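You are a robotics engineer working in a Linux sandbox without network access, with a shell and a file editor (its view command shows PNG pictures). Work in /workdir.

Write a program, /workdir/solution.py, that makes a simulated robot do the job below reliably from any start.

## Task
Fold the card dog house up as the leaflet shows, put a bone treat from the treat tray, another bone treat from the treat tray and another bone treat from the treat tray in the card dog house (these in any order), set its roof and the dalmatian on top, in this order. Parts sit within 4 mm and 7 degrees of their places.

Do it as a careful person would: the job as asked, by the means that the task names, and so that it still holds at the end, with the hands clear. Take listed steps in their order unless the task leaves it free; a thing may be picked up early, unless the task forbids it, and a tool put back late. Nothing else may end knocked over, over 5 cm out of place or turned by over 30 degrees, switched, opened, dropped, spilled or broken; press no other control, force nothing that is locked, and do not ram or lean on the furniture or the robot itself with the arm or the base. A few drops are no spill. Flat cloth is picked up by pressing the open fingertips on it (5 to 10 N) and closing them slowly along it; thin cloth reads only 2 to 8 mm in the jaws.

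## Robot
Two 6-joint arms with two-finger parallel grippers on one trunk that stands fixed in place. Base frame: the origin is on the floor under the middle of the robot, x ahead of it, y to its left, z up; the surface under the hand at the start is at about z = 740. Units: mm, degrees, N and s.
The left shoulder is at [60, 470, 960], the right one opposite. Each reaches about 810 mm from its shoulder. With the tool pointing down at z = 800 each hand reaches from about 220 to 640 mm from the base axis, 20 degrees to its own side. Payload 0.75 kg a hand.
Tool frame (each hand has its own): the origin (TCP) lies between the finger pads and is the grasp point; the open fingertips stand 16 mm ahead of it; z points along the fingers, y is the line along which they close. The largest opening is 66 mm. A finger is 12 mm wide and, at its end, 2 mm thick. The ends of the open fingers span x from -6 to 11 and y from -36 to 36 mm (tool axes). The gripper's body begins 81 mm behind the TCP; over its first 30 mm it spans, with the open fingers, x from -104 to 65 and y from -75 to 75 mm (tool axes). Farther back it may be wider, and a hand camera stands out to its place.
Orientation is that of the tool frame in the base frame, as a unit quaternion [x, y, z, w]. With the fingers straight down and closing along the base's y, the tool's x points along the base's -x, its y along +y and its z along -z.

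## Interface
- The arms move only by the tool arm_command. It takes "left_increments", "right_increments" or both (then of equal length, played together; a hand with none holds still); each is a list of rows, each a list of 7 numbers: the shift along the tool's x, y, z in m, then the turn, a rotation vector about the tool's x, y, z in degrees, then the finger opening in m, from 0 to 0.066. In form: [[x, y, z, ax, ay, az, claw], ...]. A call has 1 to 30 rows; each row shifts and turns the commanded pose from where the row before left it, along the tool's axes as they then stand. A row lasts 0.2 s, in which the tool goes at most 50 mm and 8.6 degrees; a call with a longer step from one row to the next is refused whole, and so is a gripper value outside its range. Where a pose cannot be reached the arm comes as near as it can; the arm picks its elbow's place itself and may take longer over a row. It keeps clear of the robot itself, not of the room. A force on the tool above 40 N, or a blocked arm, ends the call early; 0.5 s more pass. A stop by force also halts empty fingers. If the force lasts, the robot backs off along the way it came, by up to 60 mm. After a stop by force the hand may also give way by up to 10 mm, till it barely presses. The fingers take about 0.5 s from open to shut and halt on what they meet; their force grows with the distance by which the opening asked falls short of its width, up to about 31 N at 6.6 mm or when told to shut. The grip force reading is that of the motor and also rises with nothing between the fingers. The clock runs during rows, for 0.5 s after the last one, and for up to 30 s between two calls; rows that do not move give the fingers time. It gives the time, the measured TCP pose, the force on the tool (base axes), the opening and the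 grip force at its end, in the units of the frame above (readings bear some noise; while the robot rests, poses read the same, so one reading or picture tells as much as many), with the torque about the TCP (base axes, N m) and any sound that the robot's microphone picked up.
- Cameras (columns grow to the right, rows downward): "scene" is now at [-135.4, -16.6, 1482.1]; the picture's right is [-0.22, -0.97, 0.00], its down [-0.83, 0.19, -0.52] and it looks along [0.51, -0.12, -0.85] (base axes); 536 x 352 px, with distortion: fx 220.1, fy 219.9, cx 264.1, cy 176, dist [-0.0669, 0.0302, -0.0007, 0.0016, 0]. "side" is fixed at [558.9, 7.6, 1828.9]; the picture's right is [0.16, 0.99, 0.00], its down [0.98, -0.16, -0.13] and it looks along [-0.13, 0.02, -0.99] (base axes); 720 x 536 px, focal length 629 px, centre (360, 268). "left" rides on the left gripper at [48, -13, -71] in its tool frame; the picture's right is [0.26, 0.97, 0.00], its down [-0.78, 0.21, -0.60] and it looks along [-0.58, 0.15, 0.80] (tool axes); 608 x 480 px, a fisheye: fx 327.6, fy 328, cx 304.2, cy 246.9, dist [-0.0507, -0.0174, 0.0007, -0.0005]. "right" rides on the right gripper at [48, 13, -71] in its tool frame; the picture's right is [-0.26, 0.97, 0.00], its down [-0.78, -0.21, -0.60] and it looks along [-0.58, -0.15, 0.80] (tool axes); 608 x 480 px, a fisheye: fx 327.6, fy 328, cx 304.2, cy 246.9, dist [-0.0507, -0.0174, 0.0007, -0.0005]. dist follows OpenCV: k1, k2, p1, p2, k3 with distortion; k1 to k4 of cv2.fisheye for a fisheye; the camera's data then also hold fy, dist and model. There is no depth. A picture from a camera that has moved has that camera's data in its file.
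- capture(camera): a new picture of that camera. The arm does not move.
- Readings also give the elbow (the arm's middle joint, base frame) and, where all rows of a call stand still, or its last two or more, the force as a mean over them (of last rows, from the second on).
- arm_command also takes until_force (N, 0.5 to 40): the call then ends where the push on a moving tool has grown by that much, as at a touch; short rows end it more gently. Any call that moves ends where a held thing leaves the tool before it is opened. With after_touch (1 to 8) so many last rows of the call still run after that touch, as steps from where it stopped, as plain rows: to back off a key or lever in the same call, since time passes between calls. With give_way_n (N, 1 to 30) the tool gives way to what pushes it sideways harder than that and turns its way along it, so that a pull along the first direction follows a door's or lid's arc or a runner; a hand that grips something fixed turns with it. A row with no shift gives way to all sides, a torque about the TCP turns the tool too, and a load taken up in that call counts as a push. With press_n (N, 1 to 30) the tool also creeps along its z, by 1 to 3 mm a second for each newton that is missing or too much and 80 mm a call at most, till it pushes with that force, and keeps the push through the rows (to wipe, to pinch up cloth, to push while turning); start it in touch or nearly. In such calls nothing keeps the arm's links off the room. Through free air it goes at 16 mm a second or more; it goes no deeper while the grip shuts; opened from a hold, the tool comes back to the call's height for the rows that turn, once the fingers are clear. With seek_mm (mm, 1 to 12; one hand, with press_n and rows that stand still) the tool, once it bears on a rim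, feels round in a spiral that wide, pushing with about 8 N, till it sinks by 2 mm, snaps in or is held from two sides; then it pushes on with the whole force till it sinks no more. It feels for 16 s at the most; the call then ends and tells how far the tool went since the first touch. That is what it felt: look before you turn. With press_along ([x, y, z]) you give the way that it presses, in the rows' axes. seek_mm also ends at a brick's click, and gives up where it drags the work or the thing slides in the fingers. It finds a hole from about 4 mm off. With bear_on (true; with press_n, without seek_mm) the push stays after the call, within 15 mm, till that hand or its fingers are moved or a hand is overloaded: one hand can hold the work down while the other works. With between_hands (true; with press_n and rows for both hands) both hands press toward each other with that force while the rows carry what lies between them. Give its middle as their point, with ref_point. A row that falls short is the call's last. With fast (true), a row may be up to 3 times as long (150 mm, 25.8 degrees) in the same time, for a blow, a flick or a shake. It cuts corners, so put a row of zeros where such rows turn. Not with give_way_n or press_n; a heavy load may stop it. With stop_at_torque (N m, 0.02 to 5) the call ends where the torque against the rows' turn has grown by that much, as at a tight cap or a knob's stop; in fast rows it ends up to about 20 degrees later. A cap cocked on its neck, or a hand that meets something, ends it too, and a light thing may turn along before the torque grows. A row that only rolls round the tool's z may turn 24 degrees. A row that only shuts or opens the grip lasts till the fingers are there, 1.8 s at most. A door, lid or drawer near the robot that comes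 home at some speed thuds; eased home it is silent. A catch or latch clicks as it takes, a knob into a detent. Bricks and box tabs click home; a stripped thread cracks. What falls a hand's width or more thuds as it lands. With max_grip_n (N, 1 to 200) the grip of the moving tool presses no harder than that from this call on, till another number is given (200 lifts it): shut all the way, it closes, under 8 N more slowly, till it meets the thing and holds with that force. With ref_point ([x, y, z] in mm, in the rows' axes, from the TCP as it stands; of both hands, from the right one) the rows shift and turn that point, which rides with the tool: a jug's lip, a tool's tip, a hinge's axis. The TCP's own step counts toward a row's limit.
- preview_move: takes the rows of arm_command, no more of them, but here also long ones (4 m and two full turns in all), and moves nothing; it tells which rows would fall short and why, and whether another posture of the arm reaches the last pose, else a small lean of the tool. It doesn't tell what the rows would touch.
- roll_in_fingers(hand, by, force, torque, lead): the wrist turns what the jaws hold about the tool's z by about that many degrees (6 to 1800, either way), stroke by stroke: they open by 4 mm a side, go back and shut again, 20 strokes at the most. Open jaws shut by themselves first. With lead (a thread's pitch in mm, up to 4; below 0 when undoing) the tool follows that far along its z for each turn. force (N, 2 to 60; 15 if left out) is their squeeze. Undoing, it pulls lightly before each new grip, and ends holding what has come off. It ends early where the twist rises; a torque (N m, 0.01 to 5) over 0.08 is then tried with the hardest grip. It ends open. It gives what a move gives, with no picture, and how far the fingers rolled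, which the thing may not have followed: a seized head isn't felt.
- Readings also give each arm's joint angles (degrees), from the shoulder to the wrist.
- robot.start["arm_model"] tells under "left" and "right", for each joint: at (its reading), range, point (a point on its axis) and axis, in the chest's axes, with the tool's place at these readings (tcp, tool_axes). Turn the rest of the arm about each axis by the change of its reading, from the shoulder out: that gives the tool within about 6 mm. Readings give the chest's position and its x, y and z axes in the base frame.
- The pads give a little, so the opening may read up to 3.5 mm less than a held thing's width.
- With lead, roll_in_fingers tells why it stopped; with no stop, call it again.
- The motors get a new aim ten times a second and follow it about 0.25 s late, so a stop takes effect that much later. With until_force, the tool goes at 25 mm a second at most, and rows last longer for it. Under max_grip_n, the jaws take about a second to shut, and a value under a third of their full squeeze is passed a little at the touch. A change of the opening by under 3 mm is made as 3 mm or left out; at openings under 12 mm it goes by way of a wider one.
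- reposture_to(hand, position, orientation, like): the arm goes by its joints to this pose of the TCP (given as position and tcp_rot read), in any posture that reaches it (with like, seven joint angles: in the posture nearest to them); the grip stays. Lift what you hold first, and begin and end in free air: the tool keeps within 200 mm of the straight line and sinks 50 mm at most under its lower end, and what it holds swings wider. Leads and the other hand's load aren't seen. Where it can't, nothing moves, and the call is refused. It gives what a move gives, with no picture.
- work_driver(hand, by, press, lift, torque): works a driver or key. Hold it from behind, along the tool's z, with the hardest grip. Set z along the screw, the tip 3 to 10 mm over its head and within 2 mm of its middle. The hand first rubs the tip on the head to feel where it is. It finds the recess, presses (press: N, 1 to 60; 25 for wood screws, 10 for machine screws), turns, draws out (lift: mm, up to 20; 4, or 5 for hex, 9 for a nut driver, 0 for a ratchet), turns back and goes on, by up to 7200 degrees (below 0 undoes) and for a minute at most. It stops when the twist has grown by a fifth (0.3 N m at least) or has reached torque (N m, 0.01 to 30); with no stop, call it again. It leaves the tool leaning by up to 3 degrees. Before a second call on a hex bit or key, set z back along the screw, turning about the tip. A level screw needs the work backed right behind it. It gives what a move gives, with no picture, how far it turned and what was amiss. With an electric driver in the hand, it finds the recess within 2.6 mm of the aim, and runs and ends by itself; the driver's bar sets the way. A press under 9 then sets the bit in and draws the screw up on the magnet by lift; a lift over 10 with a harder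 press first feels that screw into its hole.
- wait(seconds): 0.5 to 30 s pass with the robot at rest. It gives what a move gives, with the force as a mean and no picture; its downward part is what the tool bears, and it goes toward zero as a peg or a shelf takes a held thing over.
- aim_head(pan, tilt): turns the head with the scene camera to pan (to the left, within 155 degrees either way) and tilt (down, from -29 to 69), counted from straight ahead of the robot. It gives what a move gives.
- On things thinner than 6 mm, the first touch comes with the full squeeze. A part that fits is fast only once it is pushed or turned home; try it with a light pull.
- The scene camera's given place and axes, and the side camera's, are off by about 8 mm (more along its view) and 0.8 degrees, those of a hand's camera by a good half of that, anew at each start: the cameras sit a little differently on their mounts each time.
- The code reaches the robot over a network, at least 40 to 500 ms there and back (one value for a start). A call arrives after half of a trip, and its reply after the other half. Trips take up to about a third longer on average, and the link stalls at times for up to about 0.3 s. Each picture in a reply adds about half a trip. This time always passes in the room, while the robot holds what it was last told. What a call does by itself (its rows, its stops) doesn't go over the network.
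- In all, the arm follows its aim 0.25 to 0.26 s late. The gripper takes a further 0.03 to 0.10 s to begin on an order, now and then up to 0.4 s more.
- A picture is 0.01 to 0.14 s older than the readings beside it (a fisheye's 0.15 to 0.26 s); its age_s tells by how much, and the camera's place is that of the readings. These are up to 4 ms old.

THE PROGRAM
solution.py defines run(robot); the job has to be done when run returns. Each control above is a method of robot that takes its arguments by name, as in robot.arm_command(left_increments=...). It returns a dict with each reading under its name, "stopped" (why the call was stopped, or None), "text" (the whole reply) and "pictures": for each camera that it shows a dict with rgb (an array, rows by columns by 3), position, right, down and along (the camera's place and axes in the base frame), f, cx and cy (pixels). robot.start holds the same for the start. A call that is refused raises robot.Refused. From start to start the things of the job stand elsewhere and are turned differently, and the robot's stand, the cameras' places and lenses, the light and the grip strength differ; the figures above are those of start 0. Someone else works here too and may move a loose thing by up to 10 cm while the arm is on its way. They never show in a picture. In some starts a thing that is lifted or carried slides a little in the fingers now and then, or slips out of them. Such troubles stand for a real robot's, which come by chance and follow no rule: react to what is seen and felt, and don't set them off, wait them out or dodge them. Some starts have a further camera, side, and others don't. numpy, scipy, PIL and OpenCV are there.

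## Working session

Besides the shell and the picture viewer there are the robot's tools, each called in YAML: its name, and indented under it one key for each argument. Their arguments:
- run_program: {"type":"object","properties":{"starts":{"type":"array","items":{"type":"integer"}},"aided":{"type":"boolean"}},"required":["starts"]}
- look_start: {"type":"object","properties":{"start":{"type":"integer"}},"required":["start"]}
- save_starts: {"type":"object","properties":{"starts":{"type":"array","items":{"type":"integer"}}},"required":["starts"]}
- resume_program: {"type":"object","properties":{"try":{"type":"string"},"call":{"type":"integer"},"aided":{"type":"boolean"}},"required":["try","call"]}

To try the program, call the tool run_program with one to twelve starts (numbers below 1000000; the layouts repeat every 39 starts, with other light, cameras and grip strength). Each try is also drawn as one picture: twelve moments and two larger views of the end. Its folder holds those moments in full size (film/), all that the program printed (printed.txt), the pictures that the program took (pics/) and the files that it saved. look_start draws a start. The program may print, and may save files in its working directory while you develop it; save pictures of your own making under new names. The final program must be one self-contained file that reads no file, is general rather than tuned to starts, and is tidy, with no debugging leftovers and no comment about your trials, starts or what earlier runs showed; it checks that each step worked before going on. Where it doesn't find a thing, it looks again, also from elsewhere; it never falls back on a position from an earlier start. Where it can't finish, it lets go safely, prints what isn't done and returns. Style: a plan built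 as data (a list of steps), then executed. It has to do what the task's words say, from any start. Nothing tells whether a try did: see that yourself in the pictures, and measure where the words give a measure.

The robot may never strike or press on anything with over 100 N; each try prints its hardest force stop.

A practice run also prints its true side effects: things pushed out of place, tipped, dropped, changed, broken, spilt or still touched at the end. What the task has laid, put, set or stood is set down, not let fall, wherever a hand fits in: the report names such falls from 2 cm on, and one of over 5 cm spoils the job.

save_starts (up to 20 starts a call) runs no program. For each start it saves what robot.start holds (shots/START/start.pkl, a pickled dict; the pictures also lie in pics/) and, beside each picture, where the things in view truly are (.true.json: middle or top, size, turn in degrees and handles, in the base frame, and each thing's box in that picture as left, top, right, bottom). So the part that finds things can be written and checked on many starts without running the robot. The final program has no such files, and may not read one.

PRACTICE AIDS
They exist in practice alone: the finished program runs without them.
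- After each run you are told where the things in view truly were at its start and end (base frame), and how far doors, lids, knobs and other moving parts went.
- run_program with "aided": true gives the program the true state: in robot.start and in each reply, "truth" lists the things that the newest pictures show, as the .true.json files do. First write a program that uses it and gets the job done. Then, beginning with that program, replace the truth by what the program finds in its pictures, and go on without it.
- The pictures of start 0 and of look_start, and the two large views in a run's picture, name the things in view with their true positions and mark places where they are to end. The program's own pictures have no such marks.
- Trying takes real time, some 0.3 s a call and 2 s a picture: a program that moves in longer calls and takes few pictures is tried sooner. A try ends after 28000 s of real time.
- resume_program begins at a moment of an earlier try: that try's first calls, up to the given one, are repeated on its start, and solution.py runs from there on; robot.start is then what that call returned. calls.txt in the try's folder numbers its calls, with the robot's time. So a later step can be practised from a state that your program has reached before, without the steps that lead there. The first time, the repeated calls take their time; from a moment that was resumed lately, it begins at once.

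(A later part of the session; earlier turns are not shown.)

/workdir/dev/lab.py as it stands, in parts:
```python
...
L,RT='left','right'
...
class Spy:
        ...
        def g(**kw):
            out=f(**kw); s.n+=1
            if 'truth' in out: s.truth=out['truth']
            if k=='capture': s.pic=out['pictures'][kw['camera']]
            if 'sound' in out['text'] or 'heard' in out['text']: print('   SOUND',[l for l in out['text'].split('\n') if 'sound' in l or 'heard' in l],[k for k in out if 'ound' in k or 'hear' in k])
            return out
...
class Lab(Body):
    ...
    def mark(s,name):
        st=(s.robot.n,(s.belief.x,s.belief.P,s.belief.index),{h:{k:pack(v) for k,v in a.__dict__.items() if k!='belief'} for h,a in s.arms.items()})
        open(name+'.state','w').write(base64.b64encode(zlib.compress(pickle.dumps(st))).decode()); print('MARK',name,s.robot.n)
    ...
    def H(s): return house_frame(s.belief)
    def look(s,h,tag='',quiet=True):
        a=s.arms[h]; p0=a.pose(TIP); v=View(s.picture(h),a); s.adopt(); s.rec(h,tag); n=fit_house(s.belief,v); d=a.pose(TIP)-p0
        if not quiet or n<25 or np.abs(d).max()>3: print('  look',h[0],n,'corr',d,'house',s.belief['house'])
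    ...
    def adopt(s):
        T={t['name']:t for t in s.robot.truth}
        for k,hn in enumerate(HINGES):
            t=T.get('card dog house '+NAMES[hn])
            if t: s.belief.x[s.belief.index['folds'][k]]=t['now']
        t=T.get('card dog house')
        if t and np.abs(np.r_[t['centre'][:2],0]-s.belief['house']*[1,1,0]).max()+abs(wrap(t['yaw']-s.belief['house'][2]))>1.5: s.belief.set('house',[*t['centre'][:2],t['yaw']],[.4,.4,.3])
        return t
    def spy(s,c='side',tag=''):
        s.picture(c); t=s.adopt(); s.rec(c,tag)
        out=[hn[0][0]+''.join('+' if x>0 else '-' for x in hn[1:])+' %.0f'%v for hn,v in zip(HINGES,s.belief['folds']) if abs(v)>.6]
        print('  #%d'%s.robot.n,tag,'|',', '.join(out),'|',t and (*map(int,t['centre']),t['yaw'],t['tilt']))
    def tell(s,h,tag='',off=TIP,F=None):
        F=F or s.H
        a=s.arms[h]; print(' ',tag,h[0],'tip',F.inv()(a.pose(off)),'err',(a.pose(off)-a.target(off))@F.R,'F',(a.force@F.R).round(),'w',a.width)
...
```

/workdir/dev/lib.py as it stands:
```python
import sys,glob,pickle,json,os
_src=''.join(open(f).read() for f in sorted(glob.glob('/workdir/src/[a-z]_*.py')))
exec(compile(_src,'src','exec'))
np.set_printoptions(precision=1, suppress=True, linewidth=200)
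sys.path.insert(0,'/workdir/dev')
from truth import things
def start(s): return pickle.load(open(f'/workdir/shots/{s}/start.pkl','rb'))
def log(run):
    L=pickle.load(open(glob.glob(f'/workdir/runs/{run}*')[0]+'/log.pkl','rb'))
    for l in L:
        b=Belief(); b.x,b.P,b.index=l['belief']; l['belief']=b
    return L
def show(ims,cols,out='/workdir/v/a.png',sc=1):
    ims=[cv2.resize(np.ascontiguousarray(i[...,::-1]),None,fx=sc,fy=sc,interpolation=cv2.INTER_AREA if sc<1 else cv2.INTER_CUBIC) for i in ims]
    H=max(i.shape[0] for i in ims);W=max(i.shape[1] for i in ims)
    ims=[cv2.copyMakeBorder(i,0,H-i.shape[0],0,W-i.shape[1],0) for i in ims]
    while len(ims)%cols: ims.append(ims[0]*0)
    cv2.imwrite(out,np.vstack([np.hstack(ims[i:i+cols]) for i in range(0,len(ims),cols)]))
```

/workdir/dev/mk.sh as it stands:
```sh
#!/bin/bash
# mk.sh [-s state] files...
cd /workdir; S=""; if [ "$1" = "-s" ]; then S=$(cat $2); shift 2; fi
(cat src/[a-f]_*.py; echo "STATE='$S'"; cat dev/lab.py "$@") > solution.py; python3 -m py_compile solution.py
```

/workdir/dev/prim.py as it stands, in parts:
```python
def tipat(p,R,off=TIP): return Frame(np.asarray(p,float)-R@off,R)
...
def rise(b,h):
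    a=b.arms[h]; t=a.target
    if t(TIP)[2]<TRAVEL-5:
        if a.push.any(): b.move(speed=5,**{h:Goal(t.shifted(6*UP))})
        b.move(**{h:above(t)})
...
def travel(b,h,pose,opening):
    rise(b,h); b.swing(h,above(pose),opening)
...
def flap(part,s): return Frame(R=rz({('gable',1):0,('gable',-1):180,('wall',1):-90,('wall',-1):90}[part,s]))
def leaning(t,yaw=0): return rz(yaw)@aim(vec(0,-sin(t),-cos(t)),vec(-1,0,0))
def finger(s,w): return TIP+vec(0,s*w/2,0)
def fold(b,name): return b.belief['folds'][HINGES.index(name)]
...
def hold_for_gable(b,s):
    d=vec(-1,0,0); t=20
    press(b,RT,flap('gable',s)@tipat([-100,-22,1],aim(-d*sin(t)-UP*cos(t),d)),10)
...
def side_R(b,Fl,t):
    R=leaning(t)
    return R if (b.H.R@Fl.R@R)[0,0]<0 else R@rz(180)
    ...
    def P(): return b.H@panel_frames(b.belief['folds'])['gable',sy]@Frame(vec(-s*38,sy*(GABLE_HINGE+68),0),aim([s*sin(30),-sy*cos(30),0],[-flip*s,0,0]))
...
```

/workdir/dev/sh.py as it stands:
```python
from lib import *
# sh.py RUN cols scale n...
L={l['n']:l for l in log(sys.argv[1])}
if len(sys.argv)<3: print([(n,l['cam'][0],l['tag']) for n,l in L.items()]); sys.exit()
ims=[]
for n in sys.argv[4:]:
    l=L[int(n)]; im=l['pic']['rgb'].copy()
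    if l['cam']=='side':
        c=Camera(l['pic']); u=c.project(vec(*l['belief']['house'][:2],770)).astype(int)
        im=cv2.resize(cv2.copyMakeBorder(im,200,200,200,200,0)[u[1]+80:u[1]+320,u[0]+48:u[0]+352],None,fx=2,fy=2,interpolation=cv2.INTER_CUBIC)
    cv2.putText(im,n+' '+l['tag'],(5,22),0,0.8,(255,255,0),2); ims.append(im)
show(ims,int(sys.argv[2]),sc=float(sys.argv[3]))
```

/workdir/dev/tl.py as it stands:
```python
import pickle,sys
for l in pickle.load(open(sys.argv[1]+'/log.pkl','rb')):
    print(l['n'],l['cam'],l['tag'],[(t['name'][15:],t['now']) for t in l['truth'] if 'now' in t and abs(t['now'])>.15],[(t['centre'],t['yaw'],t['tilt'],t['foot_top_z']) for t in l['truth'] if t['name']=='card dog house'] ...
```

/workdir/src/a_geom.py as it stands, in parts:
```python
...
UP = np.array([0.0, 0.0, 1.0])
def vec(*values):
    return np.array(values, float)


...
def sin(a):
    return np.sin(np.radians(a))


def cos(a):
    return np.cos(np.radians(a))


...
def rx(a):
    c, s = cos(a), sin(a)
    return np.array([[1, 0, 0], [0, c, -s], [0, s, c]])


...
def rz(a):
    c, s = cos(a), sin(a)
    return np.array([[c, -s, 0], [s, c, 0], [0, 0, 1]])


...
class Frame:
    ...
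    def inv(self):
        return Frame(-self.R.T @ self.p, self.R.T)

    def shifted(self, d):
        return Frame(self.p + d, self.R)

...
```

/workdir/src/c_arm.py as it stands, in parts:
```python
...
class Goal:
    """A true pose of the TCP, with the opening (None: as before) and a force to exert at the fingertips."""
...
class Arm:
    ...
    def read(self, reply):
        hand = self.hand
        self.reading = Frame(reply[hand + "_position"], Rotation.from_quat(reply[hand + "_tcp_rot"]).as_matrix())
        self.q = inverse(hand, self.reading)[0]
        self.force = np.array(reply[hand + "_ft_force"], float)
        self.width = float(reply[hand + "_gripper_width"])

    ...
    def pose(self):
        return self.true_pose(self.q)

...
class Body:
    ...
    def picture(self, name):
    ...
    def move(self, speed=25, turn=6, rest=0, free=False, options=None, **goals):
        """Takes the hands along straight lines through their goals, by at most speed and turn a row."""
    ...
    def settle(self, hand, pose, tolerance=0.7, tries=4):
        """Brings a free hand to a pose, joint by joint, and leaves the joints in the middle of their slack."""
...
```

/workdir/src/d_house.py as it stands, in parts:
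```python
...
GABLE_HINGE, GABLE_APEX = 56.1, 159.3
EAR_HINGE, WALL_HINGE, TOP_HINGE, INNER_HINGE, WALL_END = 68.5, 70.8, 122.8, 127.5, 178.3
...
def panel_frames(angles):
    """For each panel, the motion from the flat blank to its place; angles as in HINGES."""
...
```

resume_program:
  try: "019_start6"
  call: 185
  aided: true

```text
start 6: the program ran to its end; ended at 607 s after 95 calls; force stops 0; side effects: kennel back is still touched; kennel right inner is still touched; picture: runs/020_start6/film.png
truly, at the start (base frame, mm): card dog house middle [345.0, 31.0, 741.0], turned 165.0 degrees; bone treat middle [438.0, 262.0, 753.0], turned -100.0 degrees; card dog house inside top [344.0, 27.0, 742.0], turned 165.0 degrees; bone treat middle [322.0, 306.0, 753.0], turned -114.0 degrees; bone treat middle [380.0, 284.0, 753.0], turned -107.0 degrees; red dog house roof middle [438.0, -321.0, 792.0], turned -23.0 degrees; stamped dalmatian middle [289.0, -365.0, 804.0], turned -99.0 degrees; card dog house back gable middle [319.0, -63.0, 741.0], turned to -0.0 degrees (shut 90.0, open 0.0); treat tray middle [380.0, 284.0, 746.0], turned -107.0 degrees; card dog house left back ear middle [413.0, -71.0, 741.0], turned to 0.0 degrees (shut 90.0, open 0.0); card dog house front gable middle [371.0, 125.0, 741.0], turned to -0.0 degrees (shut 90.0, open 0.0); card dog house right front ear middle [277.0, 134.0, 741.0], turned to 0.0 degrees (shut 90.0, open 0.0); card dog house right back ear middle [234.0, -22.0, 741.0], turned to 0.0 degrees (shut 90.0, open 0.0); card dog house left front ear middle [456.0, 84.0, 741.0], turned to -0.0 degrees (shut 90.0, open 0.0); card dog house left outer wall middle [439.0, 5.0, 741.0], turned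 to 0.0 degrees (shut 90.0, open 0.0); card dog house left wall top middle [466.0, -2.0, 741.0], turned to -0.0 degrees (shut 90.0, open 0.0)
truly, at the end (base frame, mm): card dog house middle [388.0, 12.0, 741.0], turned 92.0 degrees; bone treat middle [438.0, 263.0, 753.0], turned -100.0 degrees; card dog house inside top [384.0, 12.0, 742.0], turned 92.0 degrees; bone treat middle [322.0, 307.0, 753.0], turned -114.0 degrees; bone treat middle [380.0, 285.0, 753.0], turned -107.0 degrees; red dog house roof middle [438.0, -321.0, 792.0], turned -23.0 degrees; stamped dalmatian middle [289.0, -365.0, 804.0], turned -99.0 degrees; card dog house right inner wall middle [382.0, 151.0, 778.0], turned to -32.5 degrees (shut 90.0, open 0.0); card dog house right wall top middle [383.0, 124.0, 777.0], turned to -10.3 degrees (shut 90.0, open 0.0); card dog house back gable middle [332.0, 10.0, 783.0], turned to 90.2 degrees (shut 90.0, open 0.0); card dog house left back ear middle [331.0, -82.0, 765.0], turned to -13.3 degrees (shut 90.0, open 0.0); card dog house right outer wall middle [384.0, 102.0, 759.0], turned to 42.2 degrees (shut 90.0, open 0.0); card dog house right back ear middle [354.0, 81.0, 765.0], turned to 87.0 degrees (shut 90.0, open 0.0); card dog house right front ear middle [417.0, 82.0, 765.0], turned to 89.2 degrees (shut 90.0, open 0.0); card dog house left outer wall middle [392.0, -85.0, 741.0], turned to 0.8 degrees (shut 90.0, open 0.0); card dog house front gable middle [444.0, 15.0, 783.0], turned to 90.2 degrees (shut 90.0, open 0.0)
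truly, parts that move: card dog house back gable turns from 90 (shut) to 0 (open) degrees: -0 at the start, -0 to 91.3 on the way, 90.2 at the end; card dog house left back ear turns from 90 (shut) to 0 (open) degrees: 0 at the start, -13.3 to 0 on the way, -13.3 at the end; card dog house front gable turns from 90 (shut) to 0 (open) degrees: -0 at the start, -0 to 92.6 on the way, 90.2 at the end; card dog house right front ear turns from 90 (shut) to 0 (open) degrees: 0 at the start, -12.8 to 149.6 on the way, 89.2 at the end; card dog house right back ear turns from 90 (shut) to 0 (open) degrees: 0 at the start, -13.3 to 135.4 on the way, 87 at the end; card dog house left front ear turns from 90 (shut) to 0 (open) degrees: -0 at the start, -12.8 to -0 on the way, -12.8 at the end; card dog house left outer wall turns from 90 (shut) to 0 (open) degrees: 0 at the start, 0 to 1.3 on the way, 0.8 at the end; card dog house left wall top turns from 90 (shut) to 0 (open) degrees: -0 at the start, -0 to 0.5 on the way, 0.4 at the end
  pinched r tip [-28.2 -55.1  56.9] err [-0.2  0.6  1.1] F [ 5. -3.  7.] w 1.1
  #196 held | g- 93, g+ 91, e-- -13, e-+ -13, e+- -13, e++ -13 | (391, 16, 741, 91.0, 0)
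  #201 half | g- 92, g+ 91, e-- -13, e-+ -13, e+- 38, e++ -13 | (390, 14, 741, 92.0, 0)
  ear l tip [24.2 41.8 20.8] err [-0.6  1.8 -1.2] F [-5.  5.  1.] w 0.0
  #203 ear in | g- 92, g+ 91, e-- -13, e-+ -13, e+- 148, e++ -13 | (389, 12, 741, 93.0, 0)
  #207 ear back | g- 92, g+ 91, e-- -13, e-+ -13, e+- 127, e++ -13 | (389, 12, 741, 92.0, 0)
  pinched r tip [-31.2  56.7  56.3] err [-3.2  1.6  0.5] F [ 4. -1.  6.] w 1.1
  #219 held | g- 90, g+ 89, e-- -13, e-+ -13, e+- 89, e++ -13, o- 1 | (390, 17, 741, 92.0, 0)
  #224 half | g- 90, g+ 89, e-- -13, e-+ -13, e+- 89, e++ 49, o- 1 | (390, 16, 741, 92.0, 0)
  ear l tip [-21.9  41.2  22.8] err [3.  1.2 0.8] F [-3.  4.  0.] w 0.0
  #226 ear in | g- 90, g+ 89, e-- -13, e-+ -13, e+- 89, e++ 135, o- 1 | (390, 16, 741, 92.0, 0)
  #230 ear back | g- 90, g+ 89, e-- -13, e-+ -13, e+- 89, e++ 81, o- 1 | (389, 16, 741, 93.0, 0)
MARK e 230
  down l tip [-14.9 180.5  -1.6] err [ 0.1 -0.9 -0.1] F [-3.  3.  8.] w 44.0
  in l tip [-15.9 178.   -1.2] err [-0.9 -0.4 -0.1] F [-1. 15.  4.] w 46.2
  45 l tip [-20.7 161.1  35. ] err [-5.6 -3.  -1.7] F [-0.  0. -3.] w 44.0
  #241 lifted | g- 90, g+ 91, e-- -13, e-+ -13, e+- 89, e++ 81, o- 1, o+ 1 | (388, 13, 741, 92.0, 0)
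  down l tip [-15.1 181.4  -1.8] err [-0.   0.  -0.3] F [-2.  1.  7.] w 44.0
  in l tip [-15.2 177.8  -1.4] err [-0.2 -0.5 -0.4] F [-2. 14.  2.] w 46.2
  45 l tip [-16.  165.8  36.1] err [-1.   1.8 -0.7] F [-0.  2. -3.] w 44.4
  #255 lifted | g- 90, g+ 90, e-- -13, e-+ -13, e+- 89, e++ 87, o- 1, o+ 41, t+ -10, i+ -28 | (388, 13, 741, 92.0, 0)
  down l tip [-14.4 180.6  -1.4] err [ 0.6 -0.8  0.2] F [-2.  3.  6.] w 44.0
  in l tip [-15.4 177.6  -1.1] err [-0.4 -0.7 -0.1] F [-0. 14.  2.] w 45.9
  45 l tip [-17.9 165.5  34.6] err [-2.9  1.4 -2.1] F [ 0.  2. -3.] w 44.4
  #269 lifted | g- 90, g+ 90, e-- -13, e-+ -13, e+- 89, e++ 87, o- 1, o+ 39, t+ -8, i+ -26 | (389, 12, 741, 92.0, 0)
  down l tip [-15.1 181.4  -1.6] err [-0.1  0.1 -0. ] F [-3.  4.  5.] w 44.0
  in l tip [-15.1 177.7  -1.3] err [-0.1 -0.7 -0.2] F [-3. 17.  5.] w 46.2
  45 l tip [-16.9 165.3  34.6] err [-1.9  1.2 -2.1] F [-1.  2. -3.] w 44.4
  #280 lifted | g- 90, g+ 90, e-- -13, e-+ -13, e+- 89, e++ 87, o- 1, o+ 42, t+ -10, i+ -32 | (388, 12, 741, 92.0, 0)
```

```bash
cd /workdir; python3 dev/tl.py runs/020_start6 | tail -12 | sed 's/left [a-z]* ear., -[0-9.]*//g' | cut -c1-330; cd dev; python3 sh.py 020 3 0.6 201 203 207 241 255 260
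```

```text
232 left  [('back gable', 89.1), ('), ('left outer wall', 0.8), ('right back ear', 80.6), ('front gable', 90.2), ('left wall top', 0.4), ('), ('right front ear', 89.2), ('left inner wall', 0.2)] [([389.0, 15.0, 741.0], 93.0, 0, [740.0, 742.0])]
234 left  [('back gable', 89.2), ('right wall top', 0.2), ('), ('right outer wall', 0.2), ('right back ear', 80.6), ('right front ear', 89.2), ('left outer wall', 0.8)] [([389.0, 15.0, 741.0], 93.0, 0, [740.0, 742.0])]
241 left lifted [('back gable', 90.6), ('right inner wall', -0.4), ('right wall top', -0.5), ('), ('right outer wall', 0.9), ('right back ear', 80.6), ('right front ear', 89.2), ('left outer wall', 0.8), ('front gable', 90.2)] [([388.0, 13.0, 741.0], 92.0, 0, [740.0, 742.0])]
245 left  [('back gable', 90.4), ('), ('left outer wall', 0.8), ('front gable', 90.2), ('right back ear', 80.6), ('left wall top', 0.4), ('), ('right front ear', 89.2), ('left inner wall', 0.2)] [([388.0, 14.0, 741.0], 92.0, 0, [740.0, 742.0])]
247 left  [('right inner wall', -0.4), ('back gable', 90.3), ('right wall top', -0.5), ('), ('right outer wall', 0.9), ('right back ear', 80.6), ('right front ear', 89.2), ('left outer wall', 0.8)] [([388.0, 14.0, 741.0], 92.0, 0, [740.0, 742.0])]
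255 left lifted [('right inner wall', -27.5), ('right wall top', -9.8), ('back gable', 90.3), ('), ('right outer wall', 40.6), ('right back ear', 86.9), ('right front ear', 89.2), ('left outer wall', 0.8), ('front gable', 90.2)] [([388.0, 13.0, 741.0], 92.0, 0, [740.0, 742.0])]
259 left  [('back gable', 90.2), ('), ('left outer wall', 0.8), ('right back ear', 82.9), ('front gable', 90.2), ('left wall top', 0.4), ('), ('right inner wall', -10.3), ('right front ear', 89.2)] [([388.0, 13.0, 741.0], 92.0, 0, [740.0, 742.0])]
261 left  [('right inner wall', -10.3), ('back gable', 90.1), ('right wall top', -0.8), ('), ('right outer wall', 16.8), ('right back ear', 82.8), ('right front ear', 89.2), ('left outer wall', 0.8)] [([388.0, 13.0, 741.0], 92.0, 0, [740.0, 742.0])]
269 left lifted [('right inner wall', -25.9), ('right wall top', -8.1), ('back gable', 90.4), ('), ('right outer wall', 39.4), ('right back ear', 87.0), ('right front ear', 89.2), ('left outer wall', 0.8), ('front gable', 90.2)] [([389.0, 12.0, 741.0], 92.0, 0, [740.0, 742.0])]
273 left  [('back gable', 90.3), ('), ('left outer wall', 0.8), ('right back ear', 83.1), ('front gable', 90.2), ('left wall top', 0.4), ('), ('right inner wall', -11.3), ('right front ear', 89.2)] [([389.0, 12.0, 741.0], 92.0, 0, [740.0, 742.0])]
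275 left  [('right inner wall', -11.3), ('back gable', 90.2), ('right wall top', -1.0), ('), ('right outer wall', 16.1), ('right back ear', 82.9), ('right front ear', 89.2), ('left outer wall', 0.8)] [([389.0, 13.0, 741.0], 92.0, 0, [740.0, 742.0])]
280 left lifted [('right inner wall', -32.5), ('right wall top', -10.4), ('back gable', 90.2), ('), ('right outer wall', 42.2), ('right back ear', 87.1), ('right front ear', 89.2), ('left outer wall', 0.8), ('front gable', 90.2)] [([388.0, 12.0, 741.0], 92.0, 0, [740.0, 742.0])]Traceback (most recent call last):
  File "/workdir/dev/sh.py", line 7, in <module>
    l=L[int(n)]; im=l['pic']['rgb'].copy()
      ~^^^^^^^^
KeyError: 260
```

View /workdir/v/a.png

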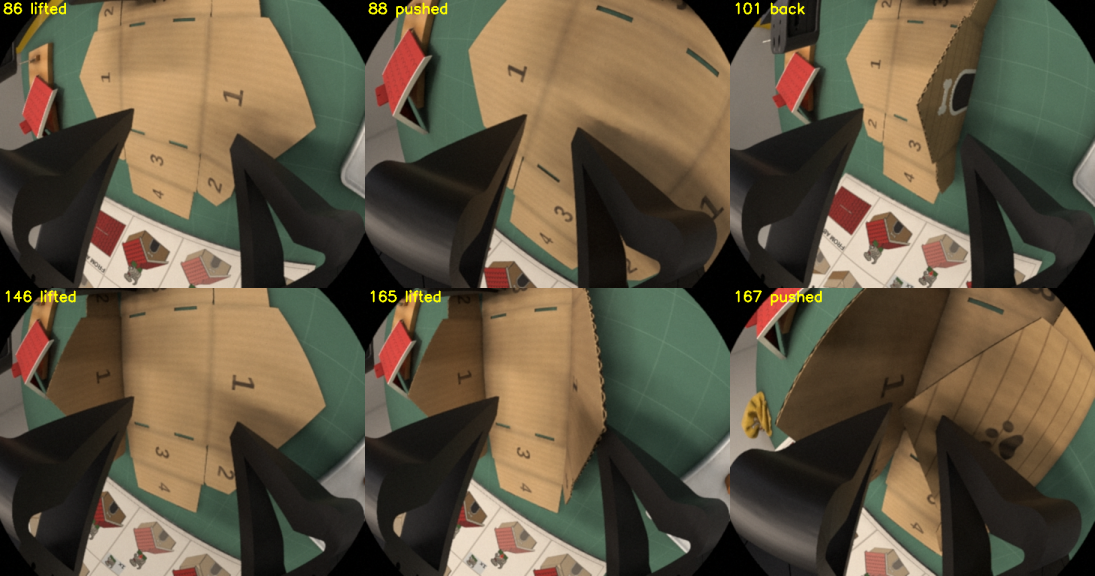

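```bash
cd /workdir; cat >> dev/prim.py <<'EOF'
def fold_wall(b,s,x=0,preload=2.5):
    h=L; Ff=lambda:b.H@flap('wall',s); F=Ff(); R0=side_R(b,flap('wall',s),0); o=int(np.sign(R0[1,1]))
    def at(y,z,t,w=60,which=1,push=(0,0,0)): return Goal(F@tipat([x,y,z],rx(-t)@R0,finger(o*which,w)),w,F.R@np.array(push,float))
    def face(a,be,rho):
        f=a+be; n=vec(sin(f),-cos(f)); d=vec(cos(f),sin(f))
        return vec(WALL_HINGE,0)+52*vec(cos(a),sin(a))+4.7*vec(cos(a+be/2),sin(a+be/2))+rho*d+2*n
    hold=b.arms[RT]; P=hold.target; N=hold.push[2]*UP
    for k in range(3):
        if fold(b,('outer',s))+.5*(fold(b,('inner',s))+fold(b,('top',s)))<5:
            travel(b,h,at(WALL_END+12,0,5).pose,60); b.look(h); F=Ff()
            b.move(free=True,left=at(WALL_END+7,15,5)); b.look(h); F=Ff()
            b.settle(h,at(WALL_END+3.5,5,5).pose)
            b.move(speed=2,rest=1,left=at(WALL_END+2.5,-1.5,5,push=(0,0,-3))); b.tell(h,'down',finger(o,60),F)
            out=F.R[:,1]; shove=Goal(P.shifted(4*out),None,N+(1-.28*N[2])*out)
            b.move(speed=2,rest=2,right=shove); b.tell(RT,'shoved',F=F); b.spy(h,'shoved')
            b.move(speed=2,rest=1,left=at(WALL_END+1,-1,5,push=(0,-preload,-1)))
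            way=[at(WALL_HINGE+108*cos(a),-1+108*sin(a),np.interp(a,[0,30],[5,22]),push=(0,-preload*np.interp(a,[12,30],[1,0]),0)) for a in np.r_[np.arange(1,7)*.5,np.arange(6,31,4)]]
            b.move(speed=3,left=way); b.tell(h,'30',finger(o,60),F); b.spy(h,'lifted')
            b.move(right=Goal(P.shifted(2*out),None,N))
        else:
            travel(b,h,at(200,6,40).pose,60); b.look(h); F=Ff()
            b.move(free=True,left=at(200,7,40))
            b.move(speed=4,left=[at(y,z,40) for y,z in ((163,6),(160,20),(152,38),(143,52))]); b.spy(h,'scooped')
        if fold(b,('outer',s))+.5*(fold(b,('inner',s))+fold(b,('top',s)))>20: break
        rise(b,h)
    else: return
    b.mark('l')
    b.move(speed=4,left=[at(*face(a,be,rho),t) for a,be,rho,t in ((36,18,46,36),(44,38,36,40))]); b.spy(h,'under')
    b.move(speed=5,left=[at(*face(a,be,rho),t,w) for a,be,rho,t,w in ((55,55,30,38,50),(62,62,28,36,44),(70,68,28,36,38),(78,73,28,36,30),(86,78,28,36,20))]); b.tell(h,'up',finger(o,20),F); b.spy(h,'up')
    b.move(speed=4,turn=4,left=[at(*face(87,78+6*k,28),36*(1-k),0,0) for k in np.linspace(0,1,8)]); b.spy(h,'upright')
    b.move(speed=4,left=[at(*face(88,84,28),0,w,-1) for w in np.linspace(4,52,9)]); b.spy(h,'open')
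    b.move(speed=4,left=[at(*face(90,be,28),0,52,-1) for be in np.linspace(84,118,6)]); b.spy(h,'down')
    def grip(z,w): return at(WALL_HINGE+1.5,z,0,w)
    b.move(speed=4,left=[grip(39,w) for w in np.linspace(52,31,6)]); b.spy(h,'straddle')
    b.move(speed=4,left=[grip(z,w) for z,w in ((30,31),(22,28),(17,22),(15,16))]); b.tell(h,'near',F=F); b.spy(h,'near')
    b.mark('n')
    for w in (12,7,0):
        b.move(speed=3,rest=3,left=Goal(grip(15,max(w,7)).pose,w)); b.tell(h,'shut',F=F); b.spy(h,'shut')
    b.move(speed=3,rest=3,left=Goal(b.arms[h].target,24)); b.spy(h,'opened')
EOF
cat > dev/e10.py <<'EOF'
def trial(b):
    fold_wall(b,1,x=-15)
EOF
dev/mk.sh -s runs/020_start6/e.state dev/prim.py dev/e10.py
```

```text
(no output)
```

resume_program:
  try: "020_start6"
  call: 230
  aided: true

```text
start 6: the program ran to its end; ended at 604 s after 48 calls; force stops 0; side effects: kennel back is still touched; picture: runs/021_start6/film.png
truly, at the start (base frame, mm): card dog house middle [345.0, 31.0, 741.0], turned 165.0 degrees; bone treat middle [438.0, 262.0, 753.0], turned -100.0 degrees; card dog house inside top [344.0, 27.0, 742.0], turned 165.0 degrees; bone treat middle [322.0, 306.0, 753.0], turned -114.0 degrees; bone treat middle [380.0, 284.0, 753.0], turned -107.0 degrees; red dog house roof middle [438.0, -321.0, 792.0], turned -23.0 degrees; stamped dalmatian middle [289.0, -365.0, 804.0], turned -99.0 degrees; card dog house back gable middle [319.0, -63.0, 741.0], turned to -0.0 degrees (shut 90.0, open 0.0); treat tray middle [380.0, 284.0, 746.0], turned -107.0 degrees; card dog house left back ear middle [413.0, -71.0, 741.0], turned to 0.0 degrees (shut 90.0, open 0.0); card dog house front gable middle [371.0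, 125.0, 741.0], turned to -0.0 degrees (shut 90.0, open 0.0); card dog house right front ear middle [277.0, 134.0, 741.0], turned to 0.0 degrees (shut 90.0, open 0.0); card dog house right back ear middle [234.0, -22.0, 741.0], turned to 0.0 degrees (shut 90.0, open 0.0); card dog house left front ear middle [456.0, 84.0, 741.0], turned to -0.0 degrees (shut 90.0, open 0.0); card dog house left outer wall middle [439.0, 5.0, 741.0], turned to 0.0 degrees (shut 90.0, open 0.0); card dog house left wall top middle [466.0, -2.0, 741.0], turned to -0.0 degrees (shut 90.0, open 0.0)
truly, at the end (base frame, mm): card dog house middle [387.0, 16.0, 741.0], turned 93.0 degrees; bone treat middle [439.0, 263.0, 753.0], turned -100.0 degrees; card dog house inside top [383.0, 16.0, 742.0], turned 93.0 degrees; bone treat middle [322.0, 307.0, 753.0], turned -114.0 degrees; bone treat middle [380.0, 285.0, 753.0], turned -107.0 degrees; red dog house roof middle [438.0, -321.0, 792.0], turned -23.0 degrees; stamped dalmatian middle [289.0, -365.0, 804.0], turned -99.0 degrees; card dog house right back ear middle [351.0, 87.0, 766.0], turned to 80.6 degrees (shut 90.0, open 0.0); card dog house right front ear middle [415.0, 86.0, 765.0], turned to 89.1 degrees (shut 90.0, open 0.0); card dog house right outer wall middle [382.0, 113.0, 742.0], turned to 2.4 degrees (shut 90.0, open 0.0); card dog house back gable middle [331.0, 13.0, 783.0], turned to 89.1 degrees (shut 90.0, open 0.0); card dog house right wall top middle [381.0, 141.0, 743.0], turned to 2.0 degrees (shut 90.0, open 0.0); card dog house left back ear middle [330.0, -79.0, 765.0], turned to -13.3 degrees (shut 90.0, open 0.0); card dog house right inner wall middle [379.0, 169.0, 746.0], turned to 2.1 degrees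 (shut 90.0, open 0.0); card dog house front gable middle [443.0, 19.0, 783.0], turned to 90.2 degrees (shut 90.0, open 0.0); card dog house left outer wall middle [392.0, -81.0, 741.0], turned to 0.8 degrees (shut 90.0, open 0.0)
truly, parts that move: card dog house back gable turns from 90 (shut) to 0 (open) degrees: -0 at the start, -0 to 92 on the way, 89.1 at the end; card dog house left back ear turns from 90 (shut) to 0 (open) degrees: 0 at the start, -13.3 to 0 on the way, -13.3 at the end; card dog house front gable turns from 90 (shut) to 0 (open) degrees: -0 at the start, -0 to 92.6 on the way, 90.2 at the end; card dog house right front ear turns from 90 (shut) to 0 (open) degrees: 0 at the start, -12.8 to 149.6 on the way, 89.1 at the end; card dog house right back ear turns from 90 (shut) to 0 (open) degrees: 0 at the start, -13.3 to 135.4 on the way, 80.6 at the end; card dog house left front ear turns from 90 (shut) to 0 (open) degrees: -0 at the start, -12.8 to -0 on the way, -12.8 at the end; card dog house left outer wall turns from 90 (shut) to 0 (open) degrees: 0 at the start, 0 to 1.3 on the way, 0.8 at the end; card dog house left wall top turns from 90 (shut) to 0 (open) degrees: -0 at the start, -0 to 0.5 on the way, 0.4 at the end
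  down l tip [-14.6 180.2  -1.6] err [ 0.4 -0.6 -0. ] F [-3.  1.  4.] w 59.6
  shoved r tip [-52.7 -25.4  55.9] err [ 1.1 -7.5  0.2] F [ -7. -19.  22.] w 1.1
  #239 shoved | g- 90, g+ 92, e-- -13, e-+ -13, e+- 89, e++ 81, o- 1 | (389, 17, 741, 93.0, 0)
  30 l tip [-16.9 162.7  52.7] err [-1.8 -1.7 -0.3] F [ 3. -3. -2.] w 59.6
  #242 lifted | g- 90, g+ 91, e-- -13, e-+ -13, e+- 89, e++ 80, o- 1 | (389, 21, 741, 92.0, 0)
  down l tip [-15.4 181.4  -1.4] err [-0.4  0.6  0.1] F [-4.  3.  7.] w 59.9
  shoved r tip [-55.4 -25.2  56.1] err [-1.6 -4.3  0.4] F [ -2. -11.  17.] w 1.1
  #252 shoved | g- 90, g+ 90, e-- -13, e-+ -13, e+- 89, e++ 80, o- 1 | (388, 20, 741, 93.0, 0)
  30 l tip [-15.9 163.8  53. ] err [-0.9 -0.5  0.1] F [ 5. -2. -3.] w 59.6
  #255 lifted | g- 90, g+ 90, e-- -13, e-+ -13, e+- 89, e++ 82, o- 1, o+ 18, t+ 14, i+ 14 | (389, 21, 741, 92.0, 0)
MARK l 256
  #258 under | g- 90, g+ 89, e-- -13, e-+ -13, e+- 89, e++ 81, o- 1, o+ 2, t+ 2, i+ 2 | (388, 18, 741, 92.0, 0)
  up l tip [-16.5  45.5  66. ] err [-1.4  0.1  0.7] F [-3.  3.  1.] w 19.6
  #260 up | g- 90, g+ 89, e-- -13, e-+ -13, e+- 89, e++ 81, o- 1, o+ 2, t+ 2, i+ 2 | (388, 18, 741, 93.0, 0)
  #262 upright | g- 90, g+ 89, e-- -13, e-+ -13, e+- 89, e++ 81, o- 1, o+ 2, t+ 2, i+ 2 | (388, 17, 741, 93.0, 0)
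  #264 open | g- 90, g+ 89, e-- -13, e-+ -13, e+- 89, e++ 81, o- 1, o+ 2, t+ 2, i+ 2 | (388, 17, 741, 93.0, 0)
  #266 down | g- 90, g+ 89, e-- -13, e-+ -13, e+- 89, e++ 81, o- 1, o+ 2, t+ 2, i+ 2 | (388, 17, 741, 93.0, 0)
  #268 straddle | g- 90, g+ 89, e-- -13, e-+ -13, e+- 89, e++ 83, o- 1, o+ 2, t+ 2, i+ 2 | (388, 17, 741, 93.0, 0)
  near l tip [-13.4  64.2  18.3] err [ 1.7 -0.1  3.4] F [ 4. -6. -3.] w 15.5
  #270 near | g- 90, g+ 89, e-- -13, e-+ -13, e+- 89, e++ 84, o- 1, o+ 2, t+ 2, i+ 2 | (388, 17, 741, 93.0, 0)
MARK n 270
  shut l tip [-13.3  65.6  18.8] err [ 1.7 -0.7  3.9] F [ 5. -6. -2.] w 11.5
  #272 shut | g- 90, g+ 89, e-- -13, e-+ -13, e+- 89, e++ 85, o- 1, o+ 2, t+ 2, i+ 2 | (388, 17, 741, 93.0, 0)
  shut l tip [-13.9  67.7  18.4] err [ 1.1 -1.1  3.5] F [ 4. -5. -3.] w 7.0
  #274 shut | g- 90, g+ 89, e-- -13, e-+ -13, e+- 89, e++ 85, o- 1, o+ 2, t+ 2, i+ 2 | (388, 17, 741, 93.0, 0)
  shut l tip [-14.1  66.9  18.9] err [ 0.9 -2.   3.9] F [ 4. -6.  0.] w 1.1
  #276 shut | g- 90, g+ 89, e-- -13, e-+ -13, e+- 89, e++ 89, o- 1, o+ 2, t+ 2, i+ 2 | (387, 17, 741, 93.0, 0)
  #278 opened | g- 90, g+ 89, e-- -13, e-+ -13, e+- 89, e++ 81, o- 1, o+ 2, t+ 2, i+ 2 | (387, 16, 741, 93.0, 0)
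```

```bash
cd /workdir; python3 - <<'EOF'
s=open('dev/prim.py').read()
i=s.rindex("    for k in range(3):\n        if fold(b,('outer',s))"); j=s.index("    b.move(speed=5,left=[at(*face(a,be,rho),t,w) for a,be,rho,t,w in ((55")
s=s[:i]+'''    def edge():
        return (flap('wall',s).inv()@panel_frames(b.belief['folds'])['inner',s])([s*WALL_END,0,0])[1:]
    def both(way,**k): b.move(left=way,right=[Goal(P,None,N-.5*g.push*[1,1,0]) for g in way],**k)
    for k in range(4):
        y,z=edge(); print('  edge',y,z)
        low=max(z-12,-1.5); t=5 if z<5 else 12
        travel(b,h,at(y+10,low,t).pose,60); b.look(h); F=Ff()
        b.move(free=True,left=at(y+7,low+15,t)); b.look(h); F=Ff()
        if z<5:
            b.settle(h,at(y+3.5,5,t).pose)
            b.move(speed=2,rest=1,left=at(y+2.5,-1.5,t,push=(0,0,-3))); b.tell(h,'down',finger(o,60),F)
            both([at(y+2.5,-1.5,t,push=(0,-preload-.5,up)) for up in np.arange(-3,10,.7)]); b.tell(h,'off',finger(o,60),F); b.spy(h,'off')
            low=3
        else:
            low=max(low,1.5); b.move(speed=4,left=at(y+4,low,t))
        way=[at(127.5+50*cos(be),50*sin(be),max(t,np.interp(be,[0,40],[5,25])),push=(0,-preload*np.interp(be,[15,40],[1,.2]),0)) for be in np.linspace(np.degrees(np.arcsin(low/50)),45,9)]
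        both(way,speed=4); b.spy(h,'lifted')
        both([at(*face(a,be,rho),t) for a,be,rho,t in ((8,50,45,32),(20,50,38,38),(32,50,33,40),(44,52,31,40))],speed=5); b.spy(h,'under')
        if edge()[1]>50: break
        rise(b,h)
    else: return
    b.mark('l')
'''+s[j:]
s=s.replace("def fold_wall(b,s,x=0,preload=2.5)","def fold_wall(b,s,x=0,preload=4)")
open('dev/prim.py','w').write(s)
EOF
dev/mk.sh -s runs/020_start6/e.state dev/prim.py dev/e10.py
```

```text
(no output)
```

resume_program:
  try: "020_start6"
  call: 230
  aided: true

```text
start 6: the program ran to its end; ended at 633 s after 59 calls; force stops 0; side effects: kennel back is still touched; kennel right side is still touched; picture: runs/022_start6/film.png
truly, at the start (base frame, mm): card dog house middle [345.0, 31.0, 741.0], turned 165.0 degrees; bone treat middle [438.0, 262.0, 753.0], turned -100.0 degrees; card dog house inside top [344.0, 27.0, 742.0], turned 165.0 degrees; bone treat middle [322.0, 306.0, 753.0], turned -114.0 degrees; bone treat middle [380.0, 284.0, 753.0], turned -107.0 degrees; red dog house roof middle [438.0, -321.0, 792.0], turned -23.0 degrees; stamped dalmatian middle [289.0, -365.0, 804.0], turned -99.0 degrees; card dog house back gable middle [319.0, -63.0, 741.0], turned to -0.0 degrees (shut 90.0, open 0.0); treat tray middle [380.0, 284.0, 746.0], turned -107.0 degrees; card dog house left back ear middle [413.0, -71.0, 741.0], turned to 0.0 degrees (shut 90.0, open 0.0); card dog house front gable middle [371.0, 125.0, 741.0], turned to -0.0 degrees (shut 90.0, open 0.0); card dog house right front ear middle [277.0, 134.0, 741.0], turned to 0.0 degrees (shut 90.0, open 0.0); card dog house right back ear middle [234.0, -22.0, 741.0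], turned to 0.0 degrees (shut 90.0, open 0.0); card dog house left front ear middle [456.0, 84.0, 741.0], turned to -0.0 degrees (shut 90.0, open 0.0); card dog house left outer wall middle [439.0, 5.0, 741.0], turned to 0.0 degrees (shut 90.0, open 0.0); card dog house left wall top middle [466.0, -2.0, 741.0], turned to -0.0 degrees (shut 90.0, open 0.0)
truly, at the end (base frame, mm): card dog house middle [395.0, 9.0, 741.0], turned 92.0 degrees; bone treat middle [438.0, 263.0, 753.0], turned -100.0 degrees; card dog house inside top [391.0, 8.0, 742.0], turned 92.0 degrees; bone treat middle [322.0, 307.0, 753.0], turned -114.0 degrees; bone treat middle [380.0, 285.0, 753.0], turned -107.0 degrees; red dog house roof middle [438.0, -321.0, 792.0], turned -23.0 degrees; stamped dalmatian middle [289.0, -365.0, 804.0], turned -99.0 degrees; card dog house right back ear middle [361.0, 77.0, 766.0], turned to 88.2 degrees (shut 90.0, open 0.0); card dog house right outer wall middle [392.0, 87.0, 766.0], turned to 72.0 degrees (shut 90.0, open 0.0); card dog house right wall top middle [392.0, 94.0, 792.0], turned to 56.7 degrees (shut 90.0, open 0.0); card dog house back gable middle [338.0, 7.0, 783.0], turned to 88.7 degrees (shut 90.0, open 0.0); card dog house right inner wall middle [392.0, 95.0, 820.0], turned to -43.5 degrees (shut 90.0, open 0.0); card dog house right front ear middle [424.0, 78.0, 765.0], turned to 89.2 degrees (shut 90.0, open 0.0); card dog house left back ear middle [336.0, -85.0, 765.0], turned to -13.3 degrees (shut 90.0, open 0.0); card dog house front gable middle [451.0, 10.0, 783.0], turned to 89.9 degrees (shut 90.0, open 0.0); card dog house left outer wall middle [398.0, -88.0, 741.0], turned to 0.8 degrees (shut 90.0, open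 0.0)
truly, parts that move: card dog house back gable turns from 90 (shut) to 0 (open) degrees: -0 at the start, -0 to 91.8 on the way, 88.7 at the end; card dog house left back ear turns from 90 (shut) to 0 (open) degrees: 0 at the start, -13.3 to 0 on the way, -13.3 at the end; card dog house front gable turns from 90 (shut) to 0 (open) degrees: -0 at the start, -0 to 90.2 on the way, 89.9 at the end; card dog house right front ear turns from 90 (shut) to 0 (open) degrees: 0 at the start, 0 to 111.9 on the way, 89.2 at the end; card dog house right back ear turns from 90 (shut) to 0 (open) degrees: 0 at the start, 0 to 110.4 on the way, 88.2 at the end; card dog house left front ear turns from 90 (shut) to 0 (open) degrees: -0 at the start, -12.8 to -0 on the way, -12.8 at the end; card dog house left outer wall turns from 90 (shut) to 0 (open) degrees: 0 at the start, 0 to 0.8 on the way, 0.8 at the end; card dog house left wall top turns from 90 (shut) to 0 (open) degrees: -0 at the start, -0 to 0.4 on the way, 0.4 at the end
 [-15.1 181.1  -1.4] err [-0.1  0.2  0.1] F [-4.  4.  6.] w 59.9
  off l tip [-12.  176.1  -0.9] err [ 3.  -4.8  0.6] F [-1. 13. -1.] w 61.8
  #252 off | g- 90, g+ 92, e-- -13, e-+ -13, e+- 89, e++ 81, o- 1 | (388, 12, 741, 92.0, 0)
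  #254 lifted | g- 90, g+ 90, e-- -13, e-+ -13, e+- 89, e++ 81, o- 1 | (387, 13, 741, 92.0, 0)
  #256 under | g- 90, g+ 90, e-- -13, e-+ -13, e+- 89, e++ 81, o- 1 | (387, 13, 741, 92.0, 0)
  edge 178.29870416267215 0.37943159714555236
  down l tip [-14.8 181.   -2. ] err [ 0.3  0.2 -0.5] F [-3.  4.  8.] w 59.9
  off l tip [-11.5 176.5  -1.2] err [ 3.5 -4.3  0.4] F [ 1. 11. -1.] w 62.2
  #265 off | g- 90, g+ 92, e-- -13, e-+ -13, e+- 89, e++ 81, o- 1, o+ 1 | (387, 11, 741, 92.0, 0)
  #267 lifted | g- 90, g+ 90, e-- -13, e-+ -13, e+- 89, e++ 82, o- 1, o+ 15, t+ 11, i+ 10 | (388, 12, 741, 92.0, 0)
  #269 under | g- 90, g+ 90, e-- -13, e-+ -13, e+- 89, e++ 88, o- 1, o+ 57, t+ 7, i+ 6 | (388, 12, 741, 92.0, 0)
MARK l 269
  up l tip [-4.4 51.3 72.4] err [10.6  5.9  7.1] F [-6. 14. 17.] w 25.9
  #271 up | g- 90, g+ 90, e-- -13, e-+ -13, e+- 112, e++ 110, o- 1, o+ 91, t+ 78, i+ -60 | (395, 6, 741, 90.0, 0)
  #273 upright | g- 90, g+ 90, e-- -13, e-+ -13, e+- 110, e++ 108, o- 1, o+ 91, t+ 102, i+ -80 | (395, 6, 741, 90.0, 0)
  #275 open | g- 90, g+ 90, e-- -13, e-+ -13, e+- 89, e++ 88, o- 1, o+ 58, t+ 59, i+ -32 | (395, 6, 741, 90.0, 0)
  #277 down | g- 90, g+ 90, e-- -13, e-+ -13, e+- 89, e++ 88, o- 1, o+ 56, t+ 60, i+ -33 | (395, 6, 741, 90.0, 0)
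  #279 straddle | g- 90, g+ 90, e-- -13, e-+ -13, e+- 89, e++ 89, o- 1, o+ 83, t+ 56, i+ -34 | (395, 6, 741, 90.0, 0)
  near l tip [-12.7  64.   16.6] err [ 2.4 -0.4  1.7] F [ 5. -6. -1.] w 16.3
  #281 near | g- 90, g+ 90, e-- -13, e-+ -13, e+- 89, e++ 89, o- 1, o+ 80, t+ 57, i+ -34 | (395, 6, 741, 90.0, 0)
MARK n 281
  shut l tip [-12.3  65.7  16.9] err [ 2.7 -0.6  2. ] F [ 5. -5. -2.] w 12.2
  #283 shut | g- 90, g+ 90, e-- -13, e-+ -13, e+- 89, e++ 89, o- 1, o+ 80, t+ 58, i+ -38 | (395, 6, 741, 90.0, 0)
  shut l tip [-13.3  66.4  17.1] err [ 1.8 -2.5  2.1] F [ 3. -6. -3.] w 7.0
  #285 shut | g- 90, g+ 89, e-- -13, e-+ -13, e+- 89, e++ 89, o- 1, o+ 84, t+ 56, i+ -38 | (395, 7, 741, 91.0, 0)
  shut l tip [-14.7  65.6  17.7] err [ 0.3 -3.3  2.7] F [ 4. -7. -0.] w 3.0
  #287 shut | g- 90, g+ 89, e-- -13, e-+ -13, e+- 90, e++ 90, o- 1, o+ 90, t+ 59, i+ -54 | (395, 8, 741, 92.0, 0)
  #289 opened | g- 90, g+ 89, e-- -13, e-+ -13, e+- 89, e++ 88, o- 1, o+ 72, t+ 57, i+ -44 | (395, 9, 741, 92.0, 0)
```

```bash
cd /workdir; head -8 runs/022_start6/printed.txt | cut -c1-150; cd dev; python3 sh.py 022 3 0.62 252 265 267 269 271 275
```

```text
  edge 178.29833070235455 0.5689738201285003
  down l tip [-14.4 179.3   0.3] err [ 0.7 -1.6  1.8] F [-2.  2.  5.] w 59.6
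  off l tip [-24.8 155.3   2.7] err [ -9.8 -25.6   4.2] F [-1.  1. -2.] w 59.6
  #238 off | g- 90, g+ 90, e-- -13, e-+ -13, e+- 89, e++ 81, o- 1 | (387, 15, 741, 92.0, 0)
  #240 lifted | g- 90, g+ 90, e-- -13, e-+ -13, e+- 89, e++ 81, o- 1 | (387, 15, 741, 92.0, 0)
  #242 under | g- 90, g+ 90, e-- -13, e-+ -13, e+- 89, e++ 81, o- 1 | (387, 15, 741, 92.0, 0)
  edge 178.29992262719503 -0.08866268098763408
  down l tip [-15.1 181.1  -1.4] err [-0.1  0.2  0.1] F [-4.  4.  6.] w 59.9
```

View /workdir/v/a.png

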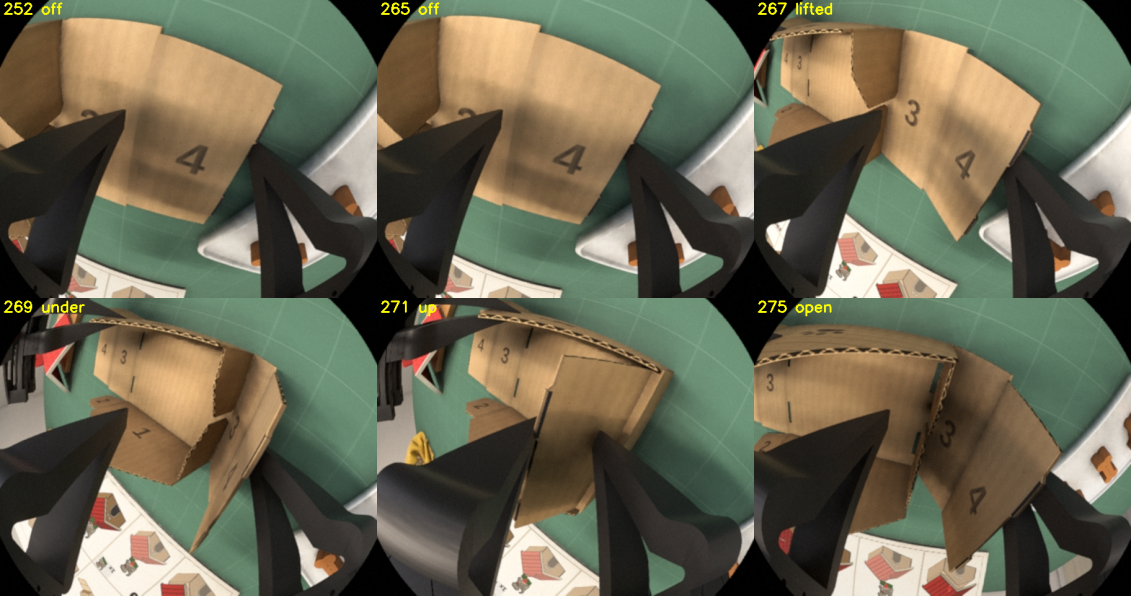

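```bash
cd /workdir; cat > dev/e11.py <<'EOF'
def trial(b):
    s=-1; h=L
    hold_for_gable(b,s)
    Ff=lambda:b.H@flap('gable',s); F=Ff(); yaw=-34; n=rz(yaw)@vec(0,1,0)
    def at(out,z,t,force=0,up=0):
        p=vec(10,GABLE_HINGE+96.4,z)+out*n
        return Goal(F@tipat(p,leaning(t,yaw),finger(1,50)),50,F.R@(-force*n+up*UP))
    hold=b.arms[RT]; P=hold.target; N=hold.push[2]*UP
    def both(way,**k): b.move(left=way,right=[Goal(P,None,N-.5*g.push*[1,1,0]) for g in way],**k)
    travel(b,h,at(12,0,5).pose,50); b.look(h); F=Ff()
    for t in (5,0,-5,12):
        b.move(free=True,left=at(7,15,t)); b.look(h); F=Ff()
        for pre in (2,4,7):
            for mode in ('fast','ramp','slow'):
                b.settle(h,at(3.5,5,t).pose)
                b.move(speed=2,rest=1,left=at(2.5,-1.5,t,0,-3)); d=F.inv()(b.arms[h].pose(finger(1,50)))
                if mode=='ramp': way=[at(2.5,-1.5,t,pre,u) for u in np.arange(-3,10,.7)]+[at(0,z,t,pre) for z in (2,4,6,8)]
                if mode=='fast': way=[at(0,-1,t,pre,-1)]*2+[at(0,z,t,pre) for z in (0,1,2,3,4,8)]
                if mode=='slow': way=[at(0,-1,t,pre,-1)]*2+[at(0,z,t,pre) for z in np.arange(-.5,8.1,.5)]
                both(way,speed=5); e=F.inv()(b.arms[h].pose(finger(1,50))); b.picture('side'); b.adopt(); g=fold(b,('gable',s))
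                print(t,pre,mode,'down',(d@n-134.2+2.2).round(1),d[2].round(1),'top',(e@n-132).round(1),e[2].round(1),'edge z %.1f'%(96*sin(g)),'OK' if g>1.5 else '--')
                both([at(0,-1.5,t,pre,-3),at(3,-1.5,t,0,-1),at(6,5,t)],speed=3); F=Ff()
EOF
dev/mk.sh -s runs/018_start6/s1.state dev/prim.py dev/e11.py
```

```text
(no output)
```

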